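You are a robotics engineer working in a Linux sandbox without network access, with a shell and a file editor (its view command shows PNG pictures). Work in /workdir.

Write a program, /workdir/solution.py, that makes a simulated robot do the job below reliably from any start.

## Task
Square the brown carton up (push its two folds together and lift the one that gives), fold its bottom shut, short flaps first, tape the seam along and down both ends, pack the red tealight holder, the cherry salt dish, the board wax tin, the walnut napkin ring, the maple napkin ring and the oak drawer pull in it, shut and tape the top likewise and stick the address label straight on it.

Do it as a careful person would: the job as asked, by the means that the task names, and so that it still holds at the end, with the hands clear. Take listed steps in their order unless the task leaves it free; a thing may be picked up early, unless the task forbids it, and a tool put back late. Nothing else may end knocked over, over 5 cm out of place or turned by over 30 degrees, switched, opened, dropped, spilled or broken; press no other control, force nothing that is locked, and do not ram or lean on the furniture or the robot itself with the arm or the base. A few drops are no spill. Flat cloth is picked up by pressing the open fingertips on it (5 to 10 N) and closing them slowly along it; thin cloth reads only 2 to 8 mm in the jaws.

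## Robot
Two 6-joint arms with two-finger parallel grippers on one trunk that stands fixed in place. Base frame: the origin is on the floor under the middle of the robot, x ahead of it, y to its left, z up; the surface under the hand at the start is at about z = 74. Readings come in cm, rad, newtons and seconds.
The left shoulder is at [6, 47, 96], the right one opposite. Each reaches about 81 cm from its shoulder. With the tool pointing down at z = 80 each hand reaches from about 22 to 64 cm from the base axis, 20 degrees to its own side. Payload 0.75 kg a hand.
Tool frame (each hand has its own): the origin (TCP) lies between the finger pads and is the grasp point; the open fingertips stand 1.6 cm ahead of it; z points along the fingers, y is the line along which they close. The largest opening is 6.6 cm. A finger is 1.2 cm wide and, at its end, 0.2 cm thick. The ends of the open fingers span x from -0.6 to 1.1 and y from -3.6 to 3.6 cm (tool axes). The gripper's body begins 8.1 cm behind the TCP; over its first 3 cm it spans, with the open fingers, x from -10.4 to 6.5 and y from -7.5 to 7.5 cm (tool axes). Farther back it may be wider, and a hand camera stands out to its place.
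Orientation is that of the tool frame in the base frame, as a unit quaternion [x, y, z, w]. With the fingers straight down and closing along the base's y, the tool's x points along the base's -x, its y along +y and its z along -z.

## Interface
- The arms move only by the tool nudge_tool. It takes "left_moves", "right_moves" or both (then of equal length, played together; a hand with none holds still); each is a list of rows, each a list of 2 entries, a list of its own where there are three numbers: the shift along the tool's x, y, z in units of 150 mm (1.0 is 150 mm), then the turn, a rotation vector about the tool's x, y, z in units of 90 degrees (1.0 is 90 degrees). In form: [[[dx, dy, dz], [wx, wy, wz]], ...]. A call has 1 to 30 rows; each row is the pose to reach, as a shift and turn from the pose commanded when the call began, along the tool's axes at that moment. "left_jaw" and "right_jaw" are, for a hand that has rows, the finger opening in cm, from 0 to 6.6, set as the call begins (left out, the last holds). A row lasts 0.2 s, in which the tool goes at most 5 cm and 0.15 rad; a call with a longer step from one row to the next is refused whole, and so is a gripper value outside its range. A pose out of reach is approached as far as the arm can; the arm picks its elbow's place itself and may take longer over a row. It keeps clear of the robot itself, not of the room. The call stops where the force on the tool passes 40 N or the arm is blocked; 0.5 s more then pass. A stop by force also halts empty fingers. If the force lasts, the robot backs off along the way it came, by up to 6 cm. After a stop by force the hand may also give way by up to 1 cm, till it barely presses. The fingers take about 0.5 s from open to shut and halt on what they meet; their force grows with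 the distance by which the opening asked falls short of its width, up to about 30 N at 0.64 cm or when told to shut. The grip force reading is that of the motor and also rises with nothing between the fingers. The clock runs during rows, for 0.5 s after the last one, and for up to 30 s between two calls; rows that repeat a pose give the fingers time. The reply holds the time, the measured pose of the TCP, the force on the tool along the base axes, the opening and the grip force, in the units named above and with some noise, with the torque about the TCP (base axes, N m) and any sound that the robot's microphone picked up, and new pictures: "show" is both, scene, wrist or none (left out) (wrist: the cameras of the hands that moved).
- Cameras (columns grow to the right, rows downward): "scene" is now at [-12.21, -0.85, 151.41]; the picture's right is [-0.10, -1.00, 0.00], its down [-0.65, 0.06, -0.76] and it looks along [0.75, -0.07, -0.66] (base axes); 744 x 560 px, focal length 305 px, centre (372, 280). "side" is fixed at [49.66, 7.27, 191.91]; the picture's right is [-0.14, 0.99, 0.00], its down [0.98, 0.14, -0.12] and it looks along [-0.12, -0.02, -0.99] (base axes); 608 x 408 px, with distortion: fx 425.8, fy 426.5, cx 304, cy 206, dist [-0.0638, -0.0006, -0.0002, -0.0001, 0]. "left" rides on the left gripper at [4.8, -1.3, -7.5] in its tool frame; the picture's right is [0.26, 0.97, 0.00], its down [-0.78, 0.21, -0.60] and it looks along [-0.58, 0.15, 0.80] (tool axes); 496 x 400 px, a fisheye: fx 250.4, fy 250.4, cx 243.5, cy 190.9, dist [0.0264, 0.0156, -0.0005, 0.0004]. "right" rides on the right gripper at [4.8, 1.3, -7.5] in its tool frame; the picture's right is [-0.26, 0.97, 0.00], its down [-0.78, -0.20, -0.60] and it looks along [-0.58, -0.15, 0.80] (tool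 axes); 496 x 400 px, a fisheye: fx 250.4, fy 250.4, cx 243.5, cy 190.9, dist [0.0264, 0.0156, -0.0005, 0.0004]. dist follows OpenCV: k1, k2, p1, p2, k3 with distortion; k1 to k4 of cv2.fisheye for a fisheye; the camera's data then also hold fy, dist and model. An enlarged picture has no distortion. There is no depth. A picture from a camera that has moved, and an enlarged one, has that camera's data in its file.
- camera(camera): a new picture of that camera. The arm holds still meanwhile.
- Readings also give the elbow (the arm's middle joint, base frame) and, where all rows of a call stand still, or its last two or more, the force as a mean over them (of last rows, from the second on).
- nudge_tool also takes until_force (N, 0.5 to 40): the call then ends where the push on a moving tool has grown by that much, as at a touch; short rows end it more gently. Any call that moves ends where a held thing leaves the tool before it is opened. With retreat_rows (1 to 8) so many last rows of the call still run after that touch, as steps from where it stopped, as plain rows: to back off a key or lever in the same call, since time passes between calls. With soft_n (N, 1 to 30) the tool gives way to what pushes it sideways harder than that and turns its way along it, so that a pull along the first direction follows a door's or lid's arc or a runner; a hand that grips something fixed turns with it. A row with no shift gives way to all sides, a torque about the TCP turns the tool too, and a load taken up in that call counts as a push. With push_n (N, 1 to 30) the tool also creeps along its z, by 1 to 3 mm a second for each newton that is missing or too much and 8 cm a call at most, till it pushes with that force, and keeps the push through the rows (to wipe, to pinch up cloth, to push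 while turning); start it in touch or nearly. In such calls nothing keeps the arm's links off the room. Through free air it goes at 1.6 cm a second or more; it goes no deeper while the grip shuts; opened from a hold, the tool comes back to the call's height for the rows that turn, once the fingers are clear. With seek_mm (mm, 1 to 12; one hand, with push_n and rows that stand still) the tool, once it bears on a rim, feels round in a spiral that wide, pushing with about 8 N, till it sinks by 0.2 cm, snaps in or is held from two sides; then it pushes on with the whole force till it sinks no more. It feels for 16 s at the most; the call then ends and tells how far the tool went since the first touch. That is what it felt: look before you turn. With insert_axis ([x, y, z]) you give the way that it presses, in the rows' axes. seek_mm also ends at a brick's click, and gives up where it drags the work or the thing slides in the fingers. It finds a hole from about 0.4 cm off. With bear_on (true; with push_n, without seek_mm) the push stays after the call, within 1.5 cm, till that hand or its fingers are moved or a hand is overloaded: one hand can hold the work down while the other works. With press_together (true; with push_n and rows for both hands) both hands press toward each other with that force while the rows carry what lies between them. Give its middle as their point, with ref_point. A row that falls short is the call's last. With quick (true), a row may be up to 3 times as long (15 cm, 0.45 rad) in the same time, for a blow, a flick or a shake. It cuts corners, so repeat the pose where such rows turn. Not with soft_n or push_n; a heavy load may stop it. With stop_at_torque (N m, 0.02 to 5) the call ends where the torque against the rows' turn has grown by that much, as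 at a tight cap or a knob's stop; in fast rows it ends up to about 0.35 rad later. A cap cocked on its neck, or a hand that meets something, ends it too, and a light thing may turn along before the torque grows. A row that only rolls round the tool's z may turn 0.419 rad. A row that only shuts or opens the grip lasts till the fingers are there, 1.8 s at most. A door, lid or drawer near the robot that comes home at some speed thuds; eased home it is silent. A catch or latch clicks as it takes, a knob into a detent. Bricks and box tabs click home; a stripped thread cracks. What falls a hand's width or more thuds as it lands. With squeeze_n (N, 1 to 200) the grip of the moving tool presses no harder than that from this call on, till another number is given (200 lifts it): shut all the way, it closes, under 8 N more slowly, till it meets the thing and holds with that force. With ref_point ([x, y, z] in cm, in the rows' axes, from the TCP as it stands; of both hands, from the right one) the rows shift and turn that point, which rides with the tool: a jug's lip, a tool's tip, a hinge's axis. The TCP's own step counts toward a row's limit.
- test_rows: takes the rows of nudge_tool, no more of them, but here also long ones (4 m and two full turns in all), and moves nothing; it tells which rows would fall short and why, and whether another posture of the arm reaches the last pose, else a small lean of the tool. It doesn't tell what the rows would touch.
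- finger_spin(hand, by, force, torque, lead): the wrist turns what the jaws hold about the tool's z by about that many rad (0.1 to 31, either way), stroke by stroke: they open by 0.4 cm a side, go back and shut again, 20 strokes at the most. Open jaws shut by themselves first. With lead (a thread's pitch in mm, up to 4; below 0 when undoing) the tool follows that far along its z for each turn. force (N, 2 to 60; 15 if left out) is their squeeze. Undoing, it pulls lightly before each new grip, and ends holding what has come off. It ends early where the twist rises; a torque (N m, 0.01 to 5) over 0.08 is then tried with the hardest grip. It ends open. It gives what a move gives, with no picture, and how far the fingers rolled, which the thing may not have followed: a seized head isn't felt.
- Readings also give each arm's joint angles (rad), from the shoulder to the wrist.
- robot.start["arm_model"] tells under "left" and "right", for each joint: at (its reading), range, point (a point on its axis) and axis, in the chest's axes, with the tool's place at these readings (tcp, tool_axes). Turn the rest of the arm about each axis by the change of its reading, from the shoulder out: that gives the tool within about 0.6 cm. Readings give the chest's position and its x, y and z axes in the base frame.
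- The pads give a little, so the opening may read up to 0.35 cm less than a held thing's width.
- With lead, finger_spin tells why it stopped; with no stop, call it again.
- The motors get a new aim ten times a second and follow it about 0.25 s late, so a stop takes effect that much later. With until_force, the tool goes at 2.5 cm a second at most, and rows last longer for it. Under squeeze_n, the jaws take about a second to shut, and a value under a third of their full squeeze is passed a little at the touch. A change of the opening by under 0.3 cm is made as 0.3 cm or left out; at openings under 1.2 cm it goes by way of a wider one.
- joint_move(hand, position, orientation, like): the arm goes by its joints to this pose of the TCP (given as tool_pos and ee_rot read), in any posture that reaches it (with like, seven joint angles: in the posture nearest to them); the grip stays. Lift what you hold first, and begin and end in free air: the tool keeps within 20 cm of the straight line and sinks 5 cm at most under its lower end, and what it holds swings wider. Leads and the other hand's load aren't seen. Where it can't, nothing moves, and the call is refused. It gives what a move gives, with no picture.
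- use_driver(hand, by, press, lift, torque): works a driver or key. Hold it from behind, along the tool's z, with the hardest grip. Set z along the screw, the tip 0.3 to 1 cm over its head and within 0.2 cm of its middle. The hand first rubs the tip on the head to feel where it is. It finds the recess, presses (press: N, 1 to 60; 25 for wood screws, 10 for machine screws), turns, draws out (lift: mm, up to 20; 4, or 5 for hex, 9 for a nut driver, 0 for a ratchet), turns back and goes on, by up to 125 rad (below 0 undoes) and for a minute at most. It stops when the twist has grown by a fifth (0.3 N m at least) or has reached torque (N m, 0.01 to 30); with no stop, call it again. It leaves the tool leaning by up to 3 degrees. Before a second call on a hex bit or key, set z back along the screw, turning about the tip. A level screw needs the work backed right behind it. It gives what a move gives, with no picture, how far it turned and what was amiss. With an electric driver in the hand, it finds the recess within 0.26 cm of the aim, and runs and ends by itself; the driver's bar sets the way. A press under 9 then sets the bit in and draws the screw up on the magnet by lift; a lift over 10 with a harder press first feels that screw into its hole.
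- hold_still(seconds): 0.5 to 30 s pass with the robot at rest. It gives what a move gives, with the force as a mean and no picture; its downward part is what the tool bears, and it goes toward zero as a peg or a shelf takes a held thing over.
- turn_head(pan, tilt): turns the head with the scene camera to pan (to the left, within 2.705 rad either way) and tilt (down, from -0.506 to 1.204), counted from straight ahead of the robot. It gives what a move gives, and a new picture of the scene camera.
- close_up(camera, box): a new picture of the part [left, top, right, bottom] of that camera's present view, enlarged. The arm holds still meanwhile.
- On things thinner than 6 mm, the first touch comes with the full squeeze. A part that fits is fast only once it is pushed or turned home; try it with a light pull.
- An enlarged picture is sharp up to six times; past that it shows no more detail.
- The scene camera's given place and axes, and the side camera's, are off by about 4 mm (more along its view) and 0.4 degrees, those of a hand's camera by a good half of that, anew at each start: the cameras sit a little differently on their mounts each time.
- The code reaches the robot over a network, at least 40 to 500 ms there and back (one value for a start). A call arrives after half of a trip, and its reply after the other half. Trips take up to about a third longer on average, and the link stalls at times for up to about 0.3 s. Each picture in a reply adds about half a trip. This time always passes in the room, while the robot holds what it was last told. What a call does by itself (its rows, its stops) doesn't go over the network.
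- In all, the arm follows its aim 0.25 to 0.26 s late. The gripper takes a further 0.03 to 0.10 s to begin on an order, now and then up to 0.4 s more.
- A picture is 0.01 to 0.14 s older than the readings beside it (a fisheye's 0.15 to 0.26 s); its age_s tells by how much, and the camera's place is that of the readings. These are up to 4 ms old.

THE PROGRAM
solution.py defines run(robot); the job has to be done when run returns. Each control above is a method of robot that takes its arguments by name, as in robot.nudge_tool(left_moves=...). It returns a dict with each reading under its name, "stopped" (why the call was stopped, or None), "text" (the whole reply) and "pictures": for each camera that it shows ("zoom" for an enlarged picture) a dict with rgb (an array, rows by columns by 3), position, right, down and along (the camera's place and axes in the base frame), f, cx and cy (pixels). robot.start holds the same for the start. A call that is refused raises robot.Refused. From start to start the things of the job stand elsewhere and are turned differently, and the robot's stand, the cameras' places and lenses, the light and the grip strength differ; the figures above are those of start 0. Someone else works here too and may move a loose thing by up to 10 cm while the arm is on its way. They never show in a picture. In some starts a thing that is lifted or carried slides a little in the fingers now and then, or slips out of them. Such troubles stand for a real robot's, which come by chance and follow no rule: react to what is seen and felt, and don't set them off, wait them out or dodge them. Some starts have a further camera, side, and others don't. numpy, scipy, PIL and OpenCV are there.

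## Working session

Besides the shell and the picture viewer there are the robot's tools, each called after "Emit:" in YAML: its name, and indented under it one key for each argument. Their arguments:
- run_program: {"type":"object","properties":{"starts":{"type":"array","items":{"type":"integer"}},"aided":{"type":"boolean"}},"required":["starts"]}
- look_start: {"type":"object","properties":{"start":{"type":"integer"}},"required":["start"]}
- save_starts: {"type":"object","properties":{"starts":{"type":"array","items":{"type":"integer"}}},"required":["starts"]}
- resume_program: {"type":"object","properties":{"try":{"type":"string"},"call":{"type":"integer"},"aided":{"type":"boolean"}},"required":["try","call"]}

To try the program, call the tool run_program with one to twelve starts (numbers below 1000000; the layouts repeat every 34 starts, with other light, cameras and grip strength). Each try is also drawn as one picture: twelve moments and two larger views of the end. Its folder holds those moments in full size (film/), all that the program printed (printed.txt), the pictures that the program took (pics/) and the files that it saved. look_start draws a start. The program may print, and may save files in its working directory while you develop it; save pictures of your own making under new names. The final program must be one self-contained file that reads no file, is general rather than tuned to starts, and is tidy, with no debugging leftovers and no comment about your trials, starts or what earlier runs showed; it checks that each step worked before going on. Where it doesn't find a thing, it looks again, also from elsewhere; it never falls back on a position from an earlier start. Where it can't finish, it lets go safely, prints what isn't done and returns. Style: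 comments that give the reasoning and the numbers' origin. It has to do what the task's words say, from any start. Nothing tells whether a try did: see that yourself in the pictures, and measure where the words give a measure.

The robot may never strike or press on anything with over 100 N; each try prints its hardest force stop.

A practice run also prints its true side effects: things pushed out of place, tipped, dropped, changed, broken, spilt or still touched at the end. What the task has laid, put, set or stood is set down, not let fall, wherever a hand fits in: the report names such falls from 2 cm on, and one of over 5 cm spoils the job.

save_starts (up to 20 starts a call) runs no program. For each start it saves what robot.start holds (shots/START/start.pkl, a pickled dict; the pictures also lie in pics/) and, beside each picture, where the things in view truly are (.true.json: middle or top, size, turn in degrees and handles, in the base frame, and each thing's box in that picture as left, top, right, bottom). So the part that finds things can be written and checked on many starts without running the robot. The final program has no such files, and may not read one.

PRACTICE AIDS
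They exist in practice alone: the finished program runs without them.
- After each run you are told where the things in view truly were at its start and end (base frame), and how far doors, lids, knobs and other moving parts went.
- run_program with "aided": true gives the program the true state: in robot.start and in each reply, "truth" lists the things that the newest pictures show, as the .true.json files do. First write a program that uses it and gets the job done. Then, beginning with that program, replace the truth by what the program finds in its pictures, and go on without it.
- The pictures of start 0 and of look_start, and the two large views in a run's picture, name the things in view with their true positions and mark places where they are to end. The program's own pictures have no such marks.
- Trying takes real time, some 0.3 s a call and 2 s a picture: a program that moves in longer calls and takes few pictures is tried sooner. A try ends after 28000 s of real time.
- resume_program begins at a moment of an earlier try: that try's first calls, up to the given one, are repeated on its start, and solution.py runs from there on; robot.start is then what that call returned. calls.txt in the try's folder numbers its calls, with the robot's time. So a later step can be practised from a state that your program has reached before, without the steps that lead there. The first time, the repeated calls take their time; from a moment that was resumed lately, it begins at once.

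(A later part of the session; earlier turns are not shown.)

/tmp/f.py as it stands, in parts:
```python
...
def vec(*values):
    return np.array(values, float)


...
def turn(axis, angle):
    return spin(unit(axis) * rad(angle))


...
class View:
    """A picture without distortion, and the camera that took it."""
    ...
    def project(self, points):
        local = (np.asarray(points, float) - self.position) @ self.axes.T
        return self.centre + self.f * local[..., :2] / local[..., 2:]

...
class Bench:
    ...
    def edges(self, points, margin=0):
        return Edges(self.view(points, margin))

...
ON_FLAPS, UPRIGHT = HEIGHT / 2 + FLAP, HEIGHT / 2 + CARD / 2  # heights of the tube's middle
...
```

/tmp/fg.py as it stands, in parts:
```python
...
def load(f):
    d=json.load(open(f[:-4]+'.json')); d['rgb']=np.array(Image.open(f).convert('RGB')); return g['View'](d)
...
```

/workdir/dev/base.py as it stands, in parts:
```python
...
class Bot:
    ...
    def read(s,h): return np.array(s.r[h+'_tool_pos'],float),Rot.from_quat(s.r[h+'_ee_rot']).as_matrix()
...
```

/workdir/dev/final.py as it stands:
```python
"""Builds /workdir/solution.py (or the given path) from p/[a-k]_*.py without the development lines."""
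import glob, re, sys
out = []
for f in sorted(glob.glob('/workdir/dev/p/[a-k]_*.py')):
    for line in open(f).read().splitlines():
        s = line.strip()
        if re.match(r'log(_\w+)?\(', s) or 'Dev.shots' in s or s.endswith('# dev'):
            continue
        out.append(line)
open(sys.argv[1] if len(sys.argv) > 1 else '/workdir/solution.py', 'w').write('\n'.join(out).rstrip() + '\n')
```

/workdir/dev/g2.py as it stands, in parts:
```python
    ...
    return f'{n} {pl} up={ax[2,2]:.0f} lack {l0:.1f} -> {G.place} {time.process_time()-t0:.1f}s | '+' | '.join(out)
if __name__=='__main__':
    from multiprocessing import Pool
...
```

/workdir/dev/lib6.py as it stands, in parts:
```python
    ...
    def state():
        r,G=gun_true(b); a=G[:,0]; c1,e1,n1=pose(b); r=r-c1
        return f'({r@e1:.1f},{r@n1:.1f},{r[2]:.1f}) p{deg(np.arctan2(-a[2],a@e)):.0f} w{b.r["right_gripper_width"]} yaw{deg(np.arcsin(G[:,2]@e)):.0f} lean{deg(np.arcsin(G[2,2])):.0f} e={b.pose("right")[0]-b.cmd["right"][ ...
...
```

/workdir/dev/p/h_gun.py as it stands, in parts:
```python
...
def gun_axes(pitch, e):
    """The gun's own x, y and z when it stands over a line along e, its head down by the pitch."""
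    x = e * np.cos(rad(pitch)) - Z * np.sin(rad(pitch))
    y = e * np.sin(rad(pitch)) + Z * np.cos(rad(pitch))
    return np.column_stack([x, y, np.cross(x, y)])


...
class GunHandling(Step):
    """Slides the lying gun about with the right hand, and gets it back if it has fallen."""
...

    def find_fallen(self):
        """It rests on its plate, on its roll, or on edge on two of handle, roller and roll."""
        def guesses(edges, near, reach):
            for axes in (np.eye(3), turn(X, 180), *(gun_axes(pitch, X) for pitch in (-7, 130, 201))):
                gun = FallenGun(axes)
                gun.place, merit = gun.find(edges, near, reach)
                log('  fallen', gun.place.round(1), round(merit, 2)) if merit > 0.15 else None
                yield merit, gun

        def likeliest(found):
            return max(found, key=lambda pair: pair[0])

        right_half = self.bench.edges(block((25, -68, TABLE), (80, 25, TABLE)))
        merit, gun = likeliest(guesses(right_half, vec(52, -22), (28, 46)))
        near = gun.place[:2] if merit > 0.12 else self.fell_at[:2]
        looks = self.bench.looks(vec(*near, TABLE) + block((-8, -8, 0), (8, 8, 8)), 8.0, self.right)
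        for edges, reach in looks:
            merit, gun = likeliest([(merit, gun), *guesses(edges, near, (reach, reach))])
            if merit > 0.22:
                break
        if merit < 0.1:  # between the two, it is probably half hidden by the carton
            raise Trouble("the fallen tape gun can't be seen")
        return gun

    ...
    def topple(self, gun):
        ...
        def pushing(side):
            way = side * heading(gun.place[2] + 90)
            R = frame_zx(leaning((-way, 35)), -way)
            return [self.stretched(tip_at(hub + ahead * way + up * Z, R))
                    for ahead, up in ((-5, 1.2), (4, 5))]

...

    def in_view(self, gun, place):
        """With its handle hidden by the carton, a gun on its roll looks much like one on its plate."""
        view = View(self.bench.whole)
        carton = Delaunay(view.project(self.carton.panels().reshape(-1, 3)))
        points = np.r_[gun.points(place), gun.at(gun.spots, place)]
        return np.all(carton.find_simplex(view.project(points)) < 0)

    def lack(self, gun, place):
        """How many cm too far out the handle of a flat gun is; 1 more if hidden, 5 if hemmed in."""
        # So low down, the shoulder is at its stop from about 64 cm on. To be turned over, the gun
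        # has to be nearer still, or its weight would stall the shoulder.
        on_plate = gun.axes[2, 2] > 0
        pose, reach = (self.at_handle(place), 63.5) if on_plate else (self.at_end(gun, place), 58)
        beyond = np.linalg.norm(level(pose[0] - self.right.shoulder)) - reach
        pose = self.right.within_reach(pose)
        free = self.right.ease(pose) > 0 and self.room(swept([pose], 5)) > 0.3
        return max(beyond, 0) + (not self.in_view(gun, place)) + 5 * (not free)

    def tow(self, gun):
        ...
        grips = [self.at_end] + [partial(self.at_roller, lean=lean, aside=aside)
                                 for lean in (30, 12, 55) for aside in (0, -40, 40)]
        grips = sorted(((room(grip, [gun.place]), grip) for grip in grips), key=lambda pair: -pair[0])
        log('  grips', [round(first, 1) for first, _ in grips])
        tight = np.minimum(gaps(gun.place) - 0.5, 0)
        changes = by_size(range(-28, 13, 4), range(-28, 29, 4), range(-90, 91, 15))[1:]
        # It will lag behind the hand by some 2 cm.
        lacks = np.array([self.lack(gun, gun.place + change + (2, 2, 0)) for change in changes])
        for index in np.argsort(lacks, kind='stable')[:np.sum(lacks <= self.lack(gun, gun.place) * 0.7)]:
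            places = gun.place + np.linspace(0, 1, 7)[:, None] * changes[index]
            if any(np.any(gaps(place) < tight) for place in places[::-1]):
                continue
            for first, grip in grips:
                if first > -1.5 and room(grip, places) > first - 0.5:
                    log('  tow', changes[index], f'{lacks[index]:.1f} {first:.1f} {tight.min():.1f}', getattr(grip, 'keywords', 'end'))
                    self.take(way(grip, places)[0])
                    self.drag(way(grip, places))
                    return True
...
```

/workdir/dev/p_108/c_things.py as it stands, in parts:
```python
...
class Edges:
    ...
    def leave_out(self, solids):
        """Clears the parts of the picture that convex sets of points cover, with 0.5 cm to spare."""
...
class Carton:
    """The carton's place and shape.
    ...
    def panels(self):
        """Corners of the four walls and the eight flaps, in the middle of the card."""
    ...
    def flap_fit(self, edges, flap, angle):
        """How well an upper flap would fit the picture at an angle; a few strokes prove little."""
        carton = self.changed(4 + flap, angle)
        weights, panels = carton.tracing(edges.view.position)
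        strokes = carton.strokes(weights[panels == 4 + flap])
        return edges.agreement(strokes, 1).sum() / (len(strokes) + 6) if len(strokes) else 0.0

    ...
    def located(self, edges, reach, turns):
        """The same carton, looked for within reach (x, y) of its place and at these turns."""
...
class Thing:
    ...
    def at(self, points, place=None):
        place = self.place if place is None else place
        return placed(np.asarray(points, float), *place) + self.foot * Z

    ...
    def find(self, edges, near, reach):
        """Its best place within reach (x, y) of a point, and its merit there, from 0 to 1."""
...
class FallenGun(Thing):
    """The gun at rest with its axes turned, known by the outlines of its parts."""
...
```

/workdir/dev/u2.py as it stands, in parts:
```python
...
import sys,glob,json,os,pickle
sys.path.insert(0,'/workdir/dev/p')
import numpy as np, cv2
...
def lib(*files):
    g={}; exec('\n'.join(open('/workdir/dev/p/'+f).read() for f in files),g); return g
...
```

```bash
cd /workdir/dev; cp -r p p_111; python3 - <<'E'
import re
f='p/h_gun.py'; s=open(f).read()
s=s.replace('''        def guesses(edges, near, reach):
            for axes in''','''        def guesses(edges, near, reach):
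            edges.leave_out(self.carton.panels())
            for axes in''')
s=s.replace('''                yield merit, gun
''','''                yield merit / max(self.share_in_view(gun, gun.place), 0.5), gun
''')
s=s.replace('''        if merit < 0.1:  # between the two, it is probably half hidden by the carton
''','''        if merit < 0.1:  # stray edges give up to 0.08
''')
old=s[s.index('    def in_view(self'):s.index('    def lack(self')]
s=s.replace(old,'')
s=s.replace('''    def find_fallen(self):''','''    def share_in_view(self, gun, place):
        """How much of a gun the carton leaves for the scene camera to see."""
        view = View(self.bench.whole)
        carton = Delaunay(view.project(self.carton.panels().reshape(-1, 3)))
        points = np.r_[gun.points(place)[::4], gun.at(gun.spots, place)]
        return np.mean(carton.find_simplex(view.project(points)) < 0)

    def find_fallen(self):''')
s=s.replace('''        return max(beyond, 0) + (not self.in_view(gun, place)) + 5 * (not free)''','''        # Partly hidden, a gun on its roll looks much like one on its plate.
        return max(beyond, 0) + (self.share_in_view(gun, place) < 1) + 5 * (not free)''')
s=s.replace('for ahead, up in ((-5, 1.2), (4, 5))]','for ahead, up in ((-5, 3.3), (4, 6.2))]')
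s=s.replace('''        for index in np.argsort(lacks, kind='stable')[:np.sum(lacks <= self.lack(gun, gun.place) * 0.7)]:
''','''        better = np.sum(lacks <= 0.7 * self.lack(gun, gun.place))
        for index in np.argsort(lacks, kind='stable')[:better]:
''')
open(f,'w').write(s)
E
sed -n '/^HANDLE/,/^def make_gun/p;/^ROLLER/,/^HANDLE/p' p/c_things.py | head -20
cat > /tmp/fg2.py <<'E'
import sys,os; sys.path.insert(0,'/workdir/dev')
from u2 import *
FILES=sorted(f for f in os.listdir('/workdir/dev/p') if f[1]=='_' and f.endswith('.py'))
g=lib(*FILES); globals().update(g)
import json, glob, types; from PIL import Image
np.set_printoptions(precision=1, suppress=True)
def pic(f):
    d=json.load(open(f[:-4]+'.json')); d['rgb']=np.array(Image.open(f).convert('RGB')); return d
AX=(np.eye(3), turn(X,180), *(gun_axes(q,X) for q in (-7,130,201)))
def one(f):
    d=pic(f); e=g['Edges'](g['View'](d))
    C=Carton([38,2,-30,90,90,90,90,90,0,0,0,0],ON_FLAPS).located(e,(10,14),range(-45,46,5))
    me=types.SimpleNamespace(carton=C,bench=types.SimpleNamespace(whole=d))
    res=[]
    for new in (0,1):
        if new: e.leave_out(C.panels())
        r=[]
        for i,ax in enumerate(AX):
            G=FallenGun(ax); p,m=G.find(e,vec(52,-22),(28,46))
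            r.append((m/max(GunHandling.share_in_view(me,G,p),0.5) if new else m,i,p))
        r.sort(key=lambda t:-t[0]); res.append(r)
    (m0,i0,p0),(m1,i1,p1)=res[0][0],res[1][0]
    same=i0==i1 and np.abs(p0-p1)[:2].max()<1
    return f"{'  ' if same and min(m0,m1)>.22 else '! '}{f.split('/')[-3]} {f.split('/')[-1][:3]} C{C.state[:3]} {C.fit:.2f} old {i0} {p0} {m0:.2f} new {i1} {p1} {m1:.2f} 2nd {res[1][1][1]} {res[1][1][0]:.2f}"
fs=[]
for j in sorted(glob.glob('/workdir/runs/11[01]_start*/pics/*_zoom.json')+glob.glob('/workdir/runs/108_start115/pics/*_zoom.json')):
    d=json.load(open(j))
    if 600<d['f']<720 and d['position'][2]>140 and int(os.path.basename(j)[:3])>170 and d['cx']<300: fs.append(j[:-5]+'.png')
print(len(fs))
if __name__=='__main__':
    from multiprocessing import Pool
    with Pool(os.cpu_count()) as p: R=p.map(one,fs[:int(sys.argv[1])])
    for r in R:
        if r[0]=='!': print(r)
    print(sum(r[0]!='!' for r in R),'same')
E
python3 -c "
import json;d=json.load(open('/workdir/runs/111_start7/pics/266_zoom.json'));print(d)"; nproc
```

```text
ROLLER = vec(10.6, -6, 2.9)
HEAD = [lathed((5.4, 0.5), (5.4, 5.3)), lathed((1.22, 0.3), (1.22, 5.4)) + level(ROLLER),
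        np.array([(-7.4, 1.4, 0), (-7.4, -4.3, 0), (10.1, -6.8, 0), (10.7, -5.9, 0), (3, 1.4, 0)])]
HANDLE = block((-18.85, -3.6, 1.7), (-6.2, -1.6, 4.5))
HANDLE = block((-18.85, -3.6, 1.7), (-6.2, -1.6, 4.5))
RED, ORANGE = (0.79, 0.2, -0.8), (0.24, -0.39, -0.42)  # of the handle and of the tape
WHITE = (-0.17, 0.26, 0.56)  # of paper


def make_gun():
{'position': [-12.51, -0.01, 150.67], 'right': [-0.0007, -1.0, 0.0], 'down': [-0.7165, 0.0005, -0.6976], 'along': [0.6976, -0.0005, -0.7165], 'f': 655.4, 'cx': 203.6, 'cy': 207.6, 'age_s': 0.106}
2
```

```bash
cd /workdir/dev; grep -n "^HANDLE" p/*.py; time OMP_NUM_THREADS=1 timeout 560 python3 /tmp/fg2.py 200 2>&1 | cut -c1-200
```

```text
p/c_things.py:433:HANDLE = block((-18.85, -3.6, 1.7), (-6.2, -1.6, 4.5))
200
real	9m20.019s
user	0m0.573s
sys	0m0.293s
```

```bash
cd /workdir/dev; sed -i "s/if 600<d\['f'\]<720 and/if abs(d['cx']-203.6)<25 and abs(d['cy']-207.6)<25 and 600<d['f']<720 and/; s/fs\[:int(sys.argv\[1\])\]/fs[::int(sys.argv[1])]/" /tmp/fg2.py; time OMP_NUM_THREADS=1 timeout 560 python3 /tmp/fg2.py 5 2>&1 | cut -c1-200
```

```text
181
! 108_start115 335 C[ 32.4   1.6 -27.1] 0.54 old 0 [ 38.9 -17.8 213.4] 0.21 new 0 [ 38.9 -17.8 213.4] 0.24 2nd 1 0.20
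! 110_start20 237 C[ 31.1   1.6 -29.1] 0.49 old 0 [ 56.4 -16.9 123.5] 0.21 new 0 [ 56.4 -17.  123.4] 0.22 2nd 3 0.15
! 111_start19 442 C[ 33.   -0.5 -31.5] 0.41 old 1 [27.3  9.3 79.6] 0.05 new 0 [ 76.  -19.3 296.2] 0.04 2nd 1 0.04
! 111_start2 292 C[46.7 16.7  6.3] 0.46 old 1 [ 38.  -14.9 321.9] 0.21 new 1 [ 38.  -14.9 321.9] 0.21 2nd 0 0.08
! 111_start20 457 C[ 33.    0.1 -15.6] 0.53 old 0 [ 60.  -11.7 108. ] 0.18 new 0 [ 59.9 -11.7 108.5] 0.20 2nd 1 0.17
! 111_start27 529 C[ 31.3   1.6 -39.5] 0.47 old 1 [ 42.7 -11.5 183.8] 0.09 new 1 [ 42.6 -11.5 183.8] 0.13 2nd 3 0.08
! 111_start32 289 C[ 39.    7.8 -16.8] 0.48 old 0 [ 32.3  15.1 273.4] 0.10 new 0 [ 32.1  15.  272.4] 0.11 2nd 4 0.07
! 111_start7 266 C[ 35.    2.  -26.7] 0.48 old 1 [ 47.5 -13.3 150.5] 0.07 new 0 [ 47.3 -13.2 209.6] 0.11 2nd 1 0.09
29 same
real	6m46.898s
user	10m16.380s
sys	1m41.336s
```

```bash
cd /workdir/dev; CE=-25 OMP_NUM_THREADS=1 timeout 250 python3 g2.py | cut -c1-170; OMP_NUM_THREADS=1 timeout 320 python3 mock4.py > /tmp/mock.txt; wc -l /tmp/mock.txt; grep -c '!' /tmp/mock.txt
```

```text
13 (66.4, -34.5, 203) up=-1 lack 24.4 -> [ 55.9 -25.  113. ] 3.6s |   tow [-12   8 -90] 0.0 -0.7 0.0 {'lean': 12, 'aside': 40} | over | end
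7 (68.8, -16.3, 108.8) up=1 lack 14.4 -> [ 62.3 -26.8  93.8] 3.3s |   tow [ -8 -12 -15] 0.0 1.0 -5.5 end | ok
2 (52.8, -19.9, 131.9) up=1 lack 1.0 -> [ 54.3 -26.4 161.9] 3.6s |   tow [ 0 -8 30] 0.0 1.0 0.0 end | ok
2 (66.6, -16.8, 115.5) up=1 lack 13.2 -> [ 56.1 -27.3 160.5] 3.3s |   tow [-12 -12  45] 0.0 1.0 -1.3 end | ok
7 (59.6, -16.3, 125) up=1 lack 8.3 -> [ 53.1 -30.8 125. ] 3.3s | [-0.5, -0.5, -0.5, -0.7, -3.5, -3.5, -3.5, -7.0, -7.0, -7.0] |   tow [ -8 -16   0] 0.0 -0.5 0.0 {'lean': 
27 (69.5, -24.9, 153.9) up=1 lack 18.1 -> [ 63.  -27.4  93.9] 3.1s |   tow [ -8  -4 -60] 0.0 1.0 -5.4 {'lean': 30, 'aside': 0} | ok
19 (34.5, -19.3, 318.2) up=1 lack 5.0 -> [ 36.  -21.8 318.2] 3.9s |   tow [ 0 -4  0] 0.0 1.0 -1.5 {'lean': 30, 'aside': 0} | ok
32 (51.3, -31, 172.8) up=-1 lack 3.4 -> [ 48.8 -29.5 157.8] 3.8s |   tow [ -4   0 -15] 0.0 1.0 0.0 {'lean': 30, 'aside': -40} | over | end
20 (40.8, -20.6, 193.6) up=1 lack 6.0 -> [ 46.3 -23.1 193.6] 4.4s |   tow [ 4 -4  0] 0.0 1.0 0.0 end | ok
13 (39.7, -17.7, 238.4) up=1 lack 6.0 -> [ 41.2 -24.2 193.4] 4.1s |   tow [  0  -8 -45] 0.0 1.0 -2.7 {'lean': 12, 'aside': 0} | ok
13 (39.5, -16, 216) up=1 lack 6.0 -> [ 41.  -22.5 186. ] 3.9s |   tow [  0  -8 -30] 0.0 0.6 -2.6 {'lean': 12, 'aside': 0} | ok
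13 (39.7, -16.1, 157) up=-1 lack 1.0 -> [ 37.2 -18.6 157. ] 3.9s |   tow [-4 -4  0] 0.0 1.0 -1.6 end | over | end
7 (62.7, -4, 89.5) up=1 lack 10.7 -> [ 64.2 -26.5  89.5] 3.0s |   tow [  0 -24   0] 0.0 1.0 -1.4 end | ok
7 (60.9, -21, 242) up=1 lack 9.4 -> [ 54.4 -27.5 227. ] 3.3s |   tow [ -8  -8 -15] 0.0 1.0 0.0 {'lean': 30, 'aside': -40} | ok
13 (60, -15, 130) up=1 lack 9.9 -> [ 57.5 -29.5 145. ] 3.2s | [-1.4, -1.4, -1.4, -3.1, -4.4, -4.4, -4.4, -7.3, -7.3, -7.3] |   tow [ -4 -16  15] 0.0 -1.4 0.0 {'lean': 12,
7 (70.2, -10.9, 109) up=1 lack 17.7 -> [ 70.2 -10.9 109. ] 4.6s | [-9.0, -9.0, -9.0, -9.0, -9.0, -9.0, -9.0, -9.0, -9.0, -9.0] | the fallen tape gun is out of reach
13 (62, -25, 130) up=1 lack 3.5 -> [ 59.5 -31.5 130. ] 3.6s |   tow [-4 -8  0] 0.0 1.0 0.0 end | ok
27 (62.3, -28, 172) up=-1 lack 19.7 -> [ 43.8 -22.5 172. ] 3.7s | [-0.2, -2.2, -2.2, -2.2, -2.3, -2.4, -2.9, -4.6, -9.0, -9.0] |   tow [-20   4   0] 0.0 -0.2 0.0 end | ov
32 (71.2, -26, 174) up=-1 lack 29.1 -> [ 48.7 -28.5 159. ] 3.2s |   tow [-24  -4 -15] 0.0 0.6 -4.8 {'lean': 12, 'aside': -40} | over | end
13 (64, -32.5, 165.5) up=-1 lack 19.8 -> [ 65.5 -31.   90.5] 3.6s |   tow [  0   0 -75] 0.0 1.0 0.0 {'lean': 30, 'aside': -40} | over | end
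2 (50.4, -18.2, -1) up=0 lack 6.9 -> [ 50.4 -18.2  -1. ] 0.0s | topple | end
20 (58.6, -28.7, 325) up=0 lack 5.8 -> [ 58.6 -28.7 325. ] 0.0s | topple | end
34 /tmp/mock.txt
0
```

```bash
cd /workdir; python3 dev/final.py; awk 'length>104' solution.py | wc -l; python3 -m pyflakes solution.py 2>&1 | head; python3 -c "import ast;ast.parse(open('solution.py').read())"; grep -nE "\blog|Dev\b|truth|open\(" solution.py | grep -v "np.log" | head; wc -l solution.py; cp solution.py dev/solution_112.py; cp -r dev/p dev/p_112
```

```text
0
python3.13: No module named pyflakes
513:        # The fingers are nearly black. In the logarithm their edges look alike in any light.
578:    GRAIN = 0.002  # squared step of the log colour from pixel to pixel that counts half
841:    All points are in the thing's own frame, with z from its foot. A tint is the log of the
2879 solution.py
```

Emit:
run_program:
  starts: [124,125,126,127,128,129,130,131,132,133,134,135]

```text
start 124: the program ran to its end; ended at 1169 s after 486 calls; force stops 0; side effects: none; picture: runs/112_start124/film.png
truly, at the start (base frame, cm): brown carton middle [47.3, 7.7, 74.2], turned -91.0 degrees; red tealight holder middle [63.9, 46.1, 76.9], turned -79.0 degrees; brown carton inside top [42.8, 7.8, 82.3], turned -91.0 degrees; cherry salt dish middle [48.4, 34.2, 76.7], turned -79.0 degrees; board wax tin middle [65.5, 37.4, 76.3], turned -79.0 degrees; walnut napkin ring middle [46.8, 42.8, 76.7], turned -79.0 degrees; maple napkin ring middle [56.9, 35.8, 76.7], turned -79.0 degrees; oak drawer pull middle [55.3, 44.5, 76.9], turned -79.0 degrees; address label middle [66.2, -49.7, 81.5], turned -79.0 degrees; brown carton back bottom flap middle [37.9, -8.2, 75.1], turned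 to 0.0 degrees (shut 90.0, open 0.0); brown carton front bottom flap middle [38.1, 7.8, 74.2], turned to 0.0 degrees (shut 90.0, open 0.0); brown carton left bottom flap middle [38.6, 10.8, 74.8], turned to 0.0 degrees (shut 90.0, open 0.0); brown carton back wall middle [47.1, -8.3, 75.1], turned to 178.0 degrees (shut 90.0, open 0.0); brown carton left wall middle [47.3, 10.7, 74.8], turned to 2.0 degrees (shut 90.0, open 0.0); brown carton back top flap middle [56.2, -8.4, 75.1], turned to 0.0 degrees (shut 90.0, open 0.0); order board middle [56.1, 40.1, 74.6], turned -79.0 degrees
truly, at the end (base frame, cm): brown carton middle [35.1, -9.8, 79.2], turned 145.0 degrees; red tealight holder middle [42.3, 1.2, 76.0], turned -129.0 degrees; brown carton inside top [39.8, -3.1, 74.8], turned 145.0 degrees; cherry salt dish middle [38.2, -7.3, 76.0], turned -81.0 degrees; board wax tin middle [36.0, 3.8, 75.9], turned 6.0 degrees; walnut napkin ring middle [48.8, -5.1, 76.2], turned -75.0 degrees; maple napkin ring middle [45.0, -10.8, 76.2], turned -76.0 degrees; oak drawer pull middle [30.6, -0.6, 76.5], turned -75.0 degrees; address label middle [37.4, -6.5, 84.5], turned 56.0 degrees; order board middle [56.1, 40.1, 74.6], turned -79.0 degrees; brown carton front top flap middle [37.4, -6.5, 84.3], turned to 90.2 degrees (shut 90.0, open 0.0)
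truly, parts that move: brown carton back bottom flap turns from 90 (shut) to 0 (open) degrees: 0 at the start, -5.7 to 90.5 on the way, 90 at the end; brown carton front bottom flap turns from 90 (shut) to 0 (open) degrees: 0 at the start, -3.9 to 90.5 on the way, 90 at the end; brown carton left bottom flap turns from 90 (shut) to 0 (open) degrees: 0 at the start, 0 to 152 on the way, 89.7 at the end; brown carton back wall turns from 90 (shut) to 0 (open) degrees: 178 at the start, 45 to 178 on the way, 90.6 at the end; brown carton left wall turns from 90 (shut) to 0 (open) degrees: 2 at the start, 2 to 135 on the way, 89.4 at the end; brown carton back top flap turns from 90 (shut) to 0 (open) degrees: 0 at the start, -86 to 90.4 on the way, 90 at the end; brown carton left top flap turns from 90 (shut) to 0 (open) degrees: 0 at the start, 0 to 141 on the way, 89.9 at the end; brown carton front top flap turns from 90 (shut) to 0 (open) degrees: 0 at the start, -87.7 to 90.4 on the way, 90.2 at the end
Trouble with shutting and taping its top: the tape gun doesn't sit right in the fingers.
The carton is packed, taped and labelled.

start 125: the program ran to its end; ended at 1004 s after 456 calls; force stops 0; side effects: none; picture: runs/112_start125/film.png
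truly, at the start (base frame, cm): brown carton middle [38.2, -0.6, 74.2], turned -1.0 degrees; red tealight holder middle [54.5, 32.3, 76.9], turned -120.0 degrees; brown carton inside top [38.1, -5.1, 82.3], turned -1.0 degrees; cherry salt dish middle [35.1, 33.3, 76.7], turned -120.0 degrees; board wax tin middle [50.1, 24.6, 76.3], turned -120.0 degrees; walnut napkin ring middle [39.5, 41.0, 76.7], turned -120.0 degrees; maple napkin ring middle [42.6, 29.0, 76.7], turned -120.0 degrees; oak drawer pull middle [47.0, 36.6, 76.9], turned -120.0 degrees; address label middle [56.0, -54.4, 81.5], turned -101.0 degrees; brown carton left bottom flap middle [35.0, -9.3, 74.8], turned to 0.0 degrees (shut 90.0, open 0.0); brown carton front bottom flap middle [38.0, -9.8, 74.2], turned to 0.0 degrees (shut 90.0, open 0.0); brown carton left wall middle [35.1, -0.6, 74.8], turned to 2.0 degrees (shut 90.0, open 0.0); order board middle [44.8, 32.8, 74.6], turned -120.0 degrees; brown carton left top flap middle [35.3, 8.2, 74.8], turned to 0.0 degrees (shut 90.0, open 0.0); brown carton front top flap middle [38.3, 8.5, 74.2], turned to 0.0 degrees (shut 90.0, open 0.0); brown carton back bottom flap middle [54.0, -10.1, 75.1], turned to 0.0 degrees (shut 90.0, open 0.0)
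truly, at the end (base frame, cm): brown carton middle [31.9, -8.0, 79.2], turned 149.0 degrees; red tealight holder middle [37.3, 3.0, 76.3], turned -119.0 degrees; brown carton inside top [36.1, -1.0, 74.8], turned 149.0 degrees; cherry salt dish middle [35.1, -5.3, 76.0], turned -103.0 degrees; board wax tin middle [32.0, 5.8, 75.9], turned -31.0 degrees; walnut napkin ring middle [45.4, -2.5, 76.2], turned -109.0 degrees; maple napkin ring middle [41.9, -8.3, 76.2], turned -150.0 degrees; oak drawer pull middle [26.9, 0.9, 76.5], turned -131.0 degrees; address label middle [34.3, -4.2, 84.5], turned 58.0 degrees; red tape gun middle [44.4, -37.3, 76.9], turned -1.0 degrees; order board middle [44.8, 32.8, 74.6], turned -120.0 degrees; brown carton front top flap middle [34.0, -4.5, 84.3], turned to 90.2 degrees (shut 90.0, open 0.0); label feeder middle [59.2, -55.1, 77.7], turned -101.0 degrees
truly, parts that move: brown carton left bottom flap turns from 90 (shut) to 0 (open) degrees: 0 at the start, 0 to 148.7 on the way, 89.7 at the end; brown carton front bottom flap turns from 90 (shut) to 0 (open) degrees: 0 at the start, -4.2 to 90.7 on the way, 90 at the end; brown carton left wall turns from 90 (shut) to 0 (open) degrees: 2 at the start, 2 to 135 on the way, 90.5 at the end; brown carton left top flap turns from 90 (shut) to 0 (open) degrees: 0 at the start, 0 to 140.5 on the way, 90 at the end; brown carton front top flap turns from 90 (shut) to 0 (open) degrees: 0 at the start, -87.8 to 90.4 on the way, 90.2 at the end; brown carton back bottom flap turns from 90 (shut) to 0 (open) degrees: 0 at the start, -6.8 to 90.7 on the way, 90 at the end; brown carton back top flap turns from 90 (shut) to 0 (open) degrees: 0 at the start, -86.9 to 90.4 on the way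, 90.2 at the end; brown carton back wall turns from 90 (shut) to 0 (open) degrees: 178 at the start, 45 to 178 on the way, 89.5 at the end
The carton is packed, taped and labelled.

start 126: the program ran to its end; ended at 1085 s after 461 calls; force stops 0; side effects: none; picture: runs/112_start126/film.png
truly, at the start (base frame, cm): brown carton middle [36.1, 13.1, 74.2], turned -107.0 degrees; red tealight holder middle [36.4, 35.4, 76.9], turned 138.0 degrees; brown carton inside top [31.8, 14.4, 82.3], turned -107.0 degrees; cherry salt dish middle [41.5, 54.2, 76.7], turned 138.0 degrees; board wax tin middle [29.8, 41.3, 76.3], turned 138.0 degrees; walnut napkin ring middle [48.0, 48.3, 76.7], turned 138.0 degrees; maple napkin ring middle [35.7, 47.7, 76.7], turned 138.0 degrees; oak drawer pull middle [42.2, 41.8, 76.9], turned 138.0 degrees; address label middle [41.5, -43.4, 81.5], turned -79.0 degrees; brown carton back wall middle [31.3, -2.2, 75.1], turned to 178.0 degrees (shut 90.0, open 0.0); brown carton back bottom flap middle [22.6, 0.5, 75.1], turned to 0.0 degrees (shut 90.0, open 0.0); brown carton back top flap middle [40.0, -4.9, 75.1], turned to 0.0 degrees (shut 90.0, open 0.0); brown carton front bottom flap middle [27.3, 15.8, 74.2], turned to 0.0 degrees (shut 90.0, open 0.0); brown carton left wall middle [36.9, 16.0, 74.8], turned to 2.0 degrees (shut 90.0, open 0.0); brown carton left bottom flap middle [28.6, 18.6, 74.8], turned to 0.0 degrees (shut 90.0, open 0.0); brown carton front top flap middle [44.8, 10.4, 74.2], turned to 0.0 degrees (shut 90.0, open 0.0)
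truly, at the end (base frame, cm): brown carton middle [33.1, -6.9, 79.2], turned 150.0 degrees; red tealight holder middle [39.2, 4.8, 76.0], turned 154.0 degrees; brown carton inside top [37.2, 0.1, 74.8], turned 150.0 degrees; cherry salt dish middle [36.4, -3.3, 76.0], turned 135.0 degrees; board wax tin middle [32.5, 6.8, 75.9], turned 148.0 degrees; walnut napkin ring middle [46.4, -0.9, 76.2], turned 136.0 degrees; maple napkin ring middle [43.1, -7.0, 76.2], turned 136.0 degrees; oak drawer pull middle [27.7, 1.8, 76.5], turned 139.0 degrees; address label middle [34.9, -3.2, 84.5], turned 60.0 degrees; order board middle [38.9, 44.8, 74.6], turned 138.0 degrees; label feeder middle [44.7, -42.8, 77.7], turned -79.0 degrees; red tape gun middle [36.0, -22.2, 76.9], turned -7.0 degrees
truly, parts that move: brown carton back wall turns from 90 (shut) to 0 (open) degrees: 178 at the start, 45 to 178 on the way, 91.3 at the end; brown carton back bottom flap turns from 90 (shut) to 0 (open) degrees: 0 at the start, -6.2 to 90.5 on the way, 90 at the end; brown carton back top flap turns from 90 (shut) to 0 (open) degrees: 0 at the start, -85.9 to 90.3 on the way, 90.2 at the end; brown carton front bottom flap turns from 90 (shut) to 0 (open) degrees: 0 at the start, -5 to 90.4 on the way, 90 at the end; brown carton left wall turns from 90 (shut) to 0 (open) degrees: 2 at the start, 2 to 97.3 on the way, 88.7 at the end; brown carton left bottom flap turns from 90 (shut) to 0 (open) degrees: 0 at the start, 0 to 151.8 on the way, 89.7 at the end; brown carton front top flap turns from 90 (shut) to 0 (open) degrees: 0 at the start, -91.5 to 90.3 on the way, 90.3 at the end; brown carton left top flap turns from 90 (shut) to 0 (open) degrees: 0 at the start, 0 to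 141.3 on the way, 90 at the end
The carton is packed, taped and labelled.

start 127: the program ran to its end; ended at 939 s after 423 calls; force stops 0; side effects: none; picture: runs/112_start127/film.png
truly, at the start (base frame, cm): brown carton middle [45.1, 4.6, 74.2], turned -121.0 degrees; red tealight holder middle [55.4, 25.1, 76.9], turned 166.0 degrees; brown carton inside top [41.2, 6.9, 82.3], turned -121.0 degrees; cherry salt dish middle [51.0, 44.1, 76.7], turned 166.0 degrees; board wax tin middle [46.8, 27.2, 76.3], turned 166.0 degrees; walnut napkin ring middle [59.6, 42.0, 76.7], turned 166.0 degrees; maple napkin ring middle [48.9, 35.7, 76.7], turned 166.0 degrees; oak drawer pull middle [57.5, 33.5, 76.9], turned 166.0 degrees; address label middle [49.2, -51.0, 81.5], turned -74.0 degrees; order board middle [53.2, 34.6, 74.6], turned 166.0 degrees; brown carton back bottom flap middle [28.9, -4.3, 75.1], turned to 0.0 degrees (shut 90.0, open 0.0); brown carton back wall middle [36.7, -9.1, 75.1], turned to 178.0 degrees (shut 90.0, open 0.0); brown carton left bottom flap middle [39.1, 11.7, 74.8], turned to 0.0 degrees (shut 90.0, open 0.0); brown carton front bottom flap middle [37.2, 9.3, 74.2], turned to 0.0 degrees (shut 90.0, open 0.0); brown carton left wall middle [46.6, 7.2, 74.8], turned to 2.0 degrees (shut 90.0, open 0.0); brown carton back top flap middle [44.5, -13.8, 75.1], turned to 0.0 degrees (shut 90.0, open 0.0)
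truly, at the end (base frame, cm): brown carton middle [31.8, -8.0, 79.2], turned 152.0 degrees; red tealight holder middle [37.1, 3.9, 76.2], turned 153.0 degrees; brown carton inside top [35.6, -0.7, 74.8], turned 152.0 degrees; cherry salt dish middle [34.0, -4.7, 75.9], turned 163.0 degrees; board wax tin middle [30.8, 5.7, 75.9], turned 167.0 degrees; walnut napkin ring middle [44.8, -1.5, 76.2], turned 168.0 degrees; maple napkin ring middle [41.8, -7.5, 76.2], turned 169.0 degrees; oak drawer pull middle [26.0, 0.5, 76.5], turned -125.0 degrees; address label middle [33.5, -4.3, 84.5], turned 64.0 degrees; red tape gun middle [45.2, -28.1, 76.9], turned -14.0 degrees; label feeder middle [52.4, -50.1, 77.7], turned -73.0 degrees; order board middle [53.2, 34.6, 74.6], turned 166.0 degrees
truly, parts that move: brown carton back bottom flap turns from 90 (shut) to 0 (open) degrees: 0 at the start, -5.9 to 90.5 on the way, 90 at the end; brown carton back wall turns from 90 (shut) to 0 (open) degrees: 178 at the start, 45 to 178 on the way, 91.1 at the end; brown carton left bottom flap turns from 90 (shut) to 0 (open) degrees: 0 at the start, 0 to 150.6 on the way, 89.7 at the end; brown carton front bottom flap turns from 90 (shut) to 0 (open) degrees: 0 at the start, -2.6 to 90.4 on the way, 90 at the end; brown carton left wall turns from 90 (shut) to 0 (open) degrees: 2 at the start, 2 to 135 on the way, 88.9 at the end; brown carton back top flap turns from 90 (shut) to 0 (open) degrees: 0 at the start, -86.8 to 90.3 on the way, 90.2 at the end; brown carton left top flap turns from 90 (shut) to 0 (open) degrees: 0 at the start, 0 to 141.3 on the way, 90 at the end; brown carton front top flap turns from 90 (shut) to 0 (open) degrees: 0 at the start, -85.7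 to 90.3 on the way, 90.2 at the end
The carton is packed, taped and labelled.

start 128: the program ran to its end; ended at 1044 s after 431 calls; force stops 0; side effects: none; picture: runs/112_start128/film.png
truly, at the start (base frame, cm): brown carton middle [47.0, 4.2, 74.2], turned -84.0 degrees; red tealight holder middle [51.6, 27.1, 76.9], turned 100.0 degrees; brown carton inside top [42.5, 3.7, 82.3], turned -84.0 degrees; cherry salt dish middle [67.2, 38.7, 76.7], turned 100.0 degrees; board wax tin middle [50.1, 35.8, 76.3], turned 100.0 degrees; walnut napkin ring middle [68.7, 30.1, 76.7], turned 100.0 degrees; maple napkin ring middle [58.6, 37.3, 76.7], turned 100.0 degrees; oak drawer pull middle [60.1, 28.6, 76.9], turned 100.0 degrees; address label middle [55.6, -47.8, 81.5], turned -76.0 degrees; brown carton back bottom flap middle [39.7, -12.7, 75.1], turned to 0.0 degrees (shut 90.0, open 0.0); brown carton front bottom flap middle [37.9, 3.2, 74.2], turned to 0.0 degrees (shut 90.0, open 0.0); brown carton left bottom flap middle [38.0, 6.3, 74.8], turned to 0.0 degrees (shut 90.0, open 0.0); brown carton back wall middle [48.8, -11.7, 75.1], turned to 178.0 degrees (shut 90.0, open 0.0); brown carton left wall middle [46.6, 7.2, 74.8], turned to 2.0 degrees (shut 90.0, open 0.0); brown carton back top flap middle [57.8, -10.6, 75.1], turned to 0.0 degrees (shut 90.0, open 0.0); brown carton front top flap middle [56.1, 5.3, 74.2], turned to 0.0 degrees (shut 90.0, open 0.0)
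truly, at the end (base frame, cm): brown carton middle [35.9, -9.8, 79.2], turned 146.0 degrees; red tealight holder middle [42.3, 1.6, 76.3], turned 65.0 degrees; brown carton inside top [40.4, -3.0, 74.8], turned 146.0 degrees; cherry salt dish middle [39.1, -7.7, 76.1], turned 93.0 degrees; board wax tin middle [36.6, 3.6, 75.9], turned 98.0 degrees; walnut napkin ring middle [49.8, -4.7, 76.2], turned 101.0 degrees; maple napkin ring middle [46.0, -10.3, 76.2], turned 102.0 degrees; oak drawer pull middle [31.2, -0.8, 76.5], turned -174.0 degrees; address label middle [38.0, -6.8, 84.5], turned 59.0 degrees; label feeder middle [58.8, -47.0, 77.7], turned -76.0 degrees; red tape gun middle [53.5, -28.1, 76.9], turned -7.0 degrees; brown carton front top flap middle [38.1, -6.4, 84.3], turned to 90.2 degrees (shut 90.0, open 0.0)
truly, parts that move: brown carton back bottom flap turns from 90 (shut) to 0 (open) degrees: 0 at the start, -5.5 to 90.4 on the way, 90 at the end; brown carton front bottom flap turns from 90 (shut) to 0 (open) degrees: 0 at the start, -1.8 to 90.4 on the way, 90 at the end; brown carton left bottom flap turns from 90 (shut) to 0 (open) degrees: 0 at the start, 0 to 150.9 on the way, 89.7 at the end; brown carton back wall turns from 90 (shut) to 0 (open) degrees: 178 at the start, 45 to 178 on the way, 89.9 at the end; brown carton left wall turns from 90 (shut) to 0 (open) degrees: 2 at the start, 2 to 135 on the way, 90.1 at the end; brown carton back top flap turns from 90 (shut) to 0 (open) degrees: 0 at the start, -87.7 to 90.3 on the way, 90.2 at the end; brown carton front top flap turns from 90 (shut) to 0 (open) degrees: 0 at the start, -84.6 to 90.3 on the way, 90.2 at the end; brown carton left top flap turns from 90 (shut)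 to 0 (open) degrees: 0 at the start, 0 to 141.3 on the way, 89.9 at the end
The carton is packed, taped and labelled.

start 129: the program ran to its end; ended at 1142 s after 436 calls; force stops 0; side effects: none; picture: runs/112_start129/film.png
truly, at the start (base frame, cm): brown carton middle [37.0, 18.4, 74.2], turned -89.0 degrees; red tealight holder middle [51.9, 47.2, 76.9], turned -100.0 degrees; brown carton inside top [32.6, 18.3, 82.3], turned -89.0 degrees; cherry salt dish middle [33.3, 41.6, 76.7], turned -100.0 degrees; board wax tin middle [50.4, 38.5, 76.3], turned -100.0 degrees; walnut napkin ring middle [34.8, 50.3, 76.7], turned -100.0 degrees; maple napkin ring middle [41.8, 40.1, 76.7], turned -100.0 degrees; oak drawer pull middle [43.4, 48.7, 76.9], turned -100.0 degrees; address label middle [49.7, -41.0, 81.5], turned -90.0 degrees; order board middle [42.6, 44.4, 74.6], turned -100.0 degrees; brown carton back bottom flap middle [28.3, 2.2, 75.1], turned to 0.0 degrees (shut 90.0, open 0.0); brown carton back wall middle [37.4, 2.4, 75.1], turned to 178.0 degrees (shut 90.0, open 0.0); brown carton left wall middle [37.0, 21.4, 74.8], turned to 2.0 degrees (shut 90.0, open 0.0); brown carton left bottom flap middle [28.2, 21.2, 74.8], turned to 0.0 degrees (shut 90.0, open 0.0); brown carton back top flap middle [46.5, 2.6, 75.1], turned to 0.0 degrees (shut 90.0, open 0.0); brown carton left top flap middle [45.7, 21.6, 74.8], turned to 0.0 degrees (shut 90.0, open 0.0)
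truly, at the end (base frame, cm): brown carton middle [33.0, -7.5, 79.2], turned 152.0 degrees; red tealight holder middle [39.0, 4.3, 76.0], turned -125.0 degrees; brown carton inside top [36.9, -0.3, 74.8], turned 152.0 degrees; cherry salt dish middle [36.3, -3.6, 76.0], turned -79.0 degrees; board wax tin middle [32.1, 6.0, 75.9], turned -99.0 degrees; walnut napkin ring middle [46.0, -1.1, 76.2], turned -92.0 degrees; maple napkin ring middle [42.9, -7.2, 76.2], turned -70.0 degrees; oak drawer pull middle [27.3, 0.9, 76.5], turned -96.0 degrees; address label middle [34.8, -3.9, 84.5], turned 63.0 degrees; order board middle [42.6, 44.4, 74.6], turned -100.0 degrees; red tape gun middle [42.9, -26.7, 76.9], turned 1.0 degrees; label feeder middle [53.0, -41.0, 77.7], turned -90.0 degrees
truly, parts that move: brown carton back bottom flap turns from 90 (shut) to 0 (open) degrees: 0 at the start, -5.2 to 90.5 on the way, 90 at the end; brown carton back wall turns from 90 (shut) to 0 (open) degrees: 178 at the start, 45 to 178 on the way, 91.1 at the end; brown carton left wall turns from 90 (shut) to 0 (open) degrees: 2 at the start, 2 to 135 on the way, 88.9 at the end; brown carton left bottom flap turns from 90 (shut) to 0 (open) degrees: 0 at the start, 0 to 152.1 on the way, 89.7 at the end; brown carton back top flap turns from 90 (shut) to 0 (open) degrees: 0 at the start, -86.9 to 90.3 on the way, 90.2 at the end; brown carton left top flap turns from 90 (shut) to 0 (open) degrees: 0 at the start, 0 to 140.6 on the way, 90 at the end; brown carton front bottom flap turns from 90 (shut) to 0 (open) degrees: 0 at the start, -4.6 to 90.4 on the way, 90 at the end; brown carton front top flap turns from 90 (shut) to 0 (open) degrees: 0 at the start, -85.6 to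 90.3 on the way, 90.3 at the end
The carton is packed, taped and labelled.

start 130: the program ran to its end; ended at 967 s after 433 calls; force stops 0; side effects: none; picture: runs/112_start130/film.png
truly, at the start (base frame, cm): red tealight holder middle [59.7, 16.5, 76.9], turned 179.0 degrees; brown carton inside top [44.4, -6.7, 82.3], turned -75.0 degrees; cherry salt dish middle [51.2, 34.0, 76.7], turned 179.0 degrees; board wax tin middle [50.9, 16.6, 76.3], turned 179.0 degrees; walnut napkin ring middle [60.0, 33.9, 76.7], turned 179.0 degrees; maple napkin ring middle [51.1, 25.3, 76.7], turned 179.0 degrees; oak drawer pull middle [59.9, 25.2, 76.9], turned 179.0 degrees; address label middle [53.0, -61.7, 81.5], turned -58.0 degrees; brown carton left bottom flap middle [39.5, -4.9, 74.8], turned to 0.0 degrees (shut 90.0, open 0.0); brown carton front bottom flap middle [39.9, -7.9, 74.2], turned to 0.0 degrees (shut 90.0, open 0.0); brown carton back bottom flap middle [44.0, -23.4, 75.1], turned to 0.0 degrees (shut 90.0, open 0.0); brown carton left wall middle [48.0, -2.6, 74.8], turned to 2.0 degrees (shut 90.0, open 0.0); brown carton back wall middle [52.9, -21.0, 75.1], turned to 178.0 degrees (shut 90.0, open 0.0); brown carton left top flap middle [56.4, -0.4, 74.8], turned to 0.0 degrees (shut 90.0, open 0.0); brown carton front top flap middle [57.6, -3.2, 74.2], turned to 0.0 degrees (shut 90.0, open 0.0); brown carton back top flap middle [61.7, -18.6, 75.1], turned to 0.0 degrees (shut 90.0, open 0.0)
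truly, at the end (base frame, cm): brown carton middle [31.8, -8.2, 79.2], turned 150.0 degrees; red tealight holder middle [37.8, 3.7, 76.0], turned 152.0 degrees; brown carton inside top [35.8, -1.0, 74.8], turned 150.0 degrees; cherry salt dish middle [34.6, -5.4, 76.0], turned -177.0 degrees; board wax tin middle [31.2, 5.2, 75.9], turned 119.0 degrees; walnut napkin ring middle [45.2, -1.7, 76.2], turned -178.0 degrees; maple napkin ring middle [41.8, -7.8, 76.2], turned -170.0 degrees; oak drawer pull middle [26.1, 0.1, 76.5], turned -93.0 degrees; address label middle [33.6, -4.5, 84.5], turned 63.0 degrees; red tape gun middle [50.2, -39.0, 76.9], turned -9.0 degrees; label feeder middle [55.9, -60.0, 77.7], turned -58.0 degrees; brown carton front top flap middle [33.8, -4.6, 84.3], turned to 90.2 degrees (shut 90.0, open 0.0)
truly, parts that move: brown carton left bottom flap turns from 90 (shut) to 0 (open) degrees: 0 at the start, 0 to 150.6 on the way, 89.7 at the end; brown carton front bottom flap turns from 90 (shut) to 0 (open) degrees: 0 at the start, -6.1 to 90.4 on the way, 90 at the end; brown carton back bottom flap turns from 90 (shut) to 0 (open) degrees: 0 at the start, -6.7 to 90.4 on the way, 90 at the end; brown carton left wall turns from 90 (shut) to 0 (open) degrees: 2 at the start, 2 to 135 on the way, 89.2 at the end; brown carton back wall turns from 90 (shut) to 0 (open) degrees: 178 at the start, 45 to 178 on the way, 90.8 at the end; brown carton left top flap turns from 90 (shut) to 0 (open) degrees: 0 at the start, 0 to 140.5 on the way, 89.9 at the end; brown carton front top flap turns from 90 (shut) to 0 (open) degrees: 0 at the start, -87.7 to 90.3 on the way, 90.2 at the end; brown carton back top flap turns from 90 (shut)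 to 0 (open) degrees: 0 at the start, -86.2 to 90.3 on the way, 90.2 at the end
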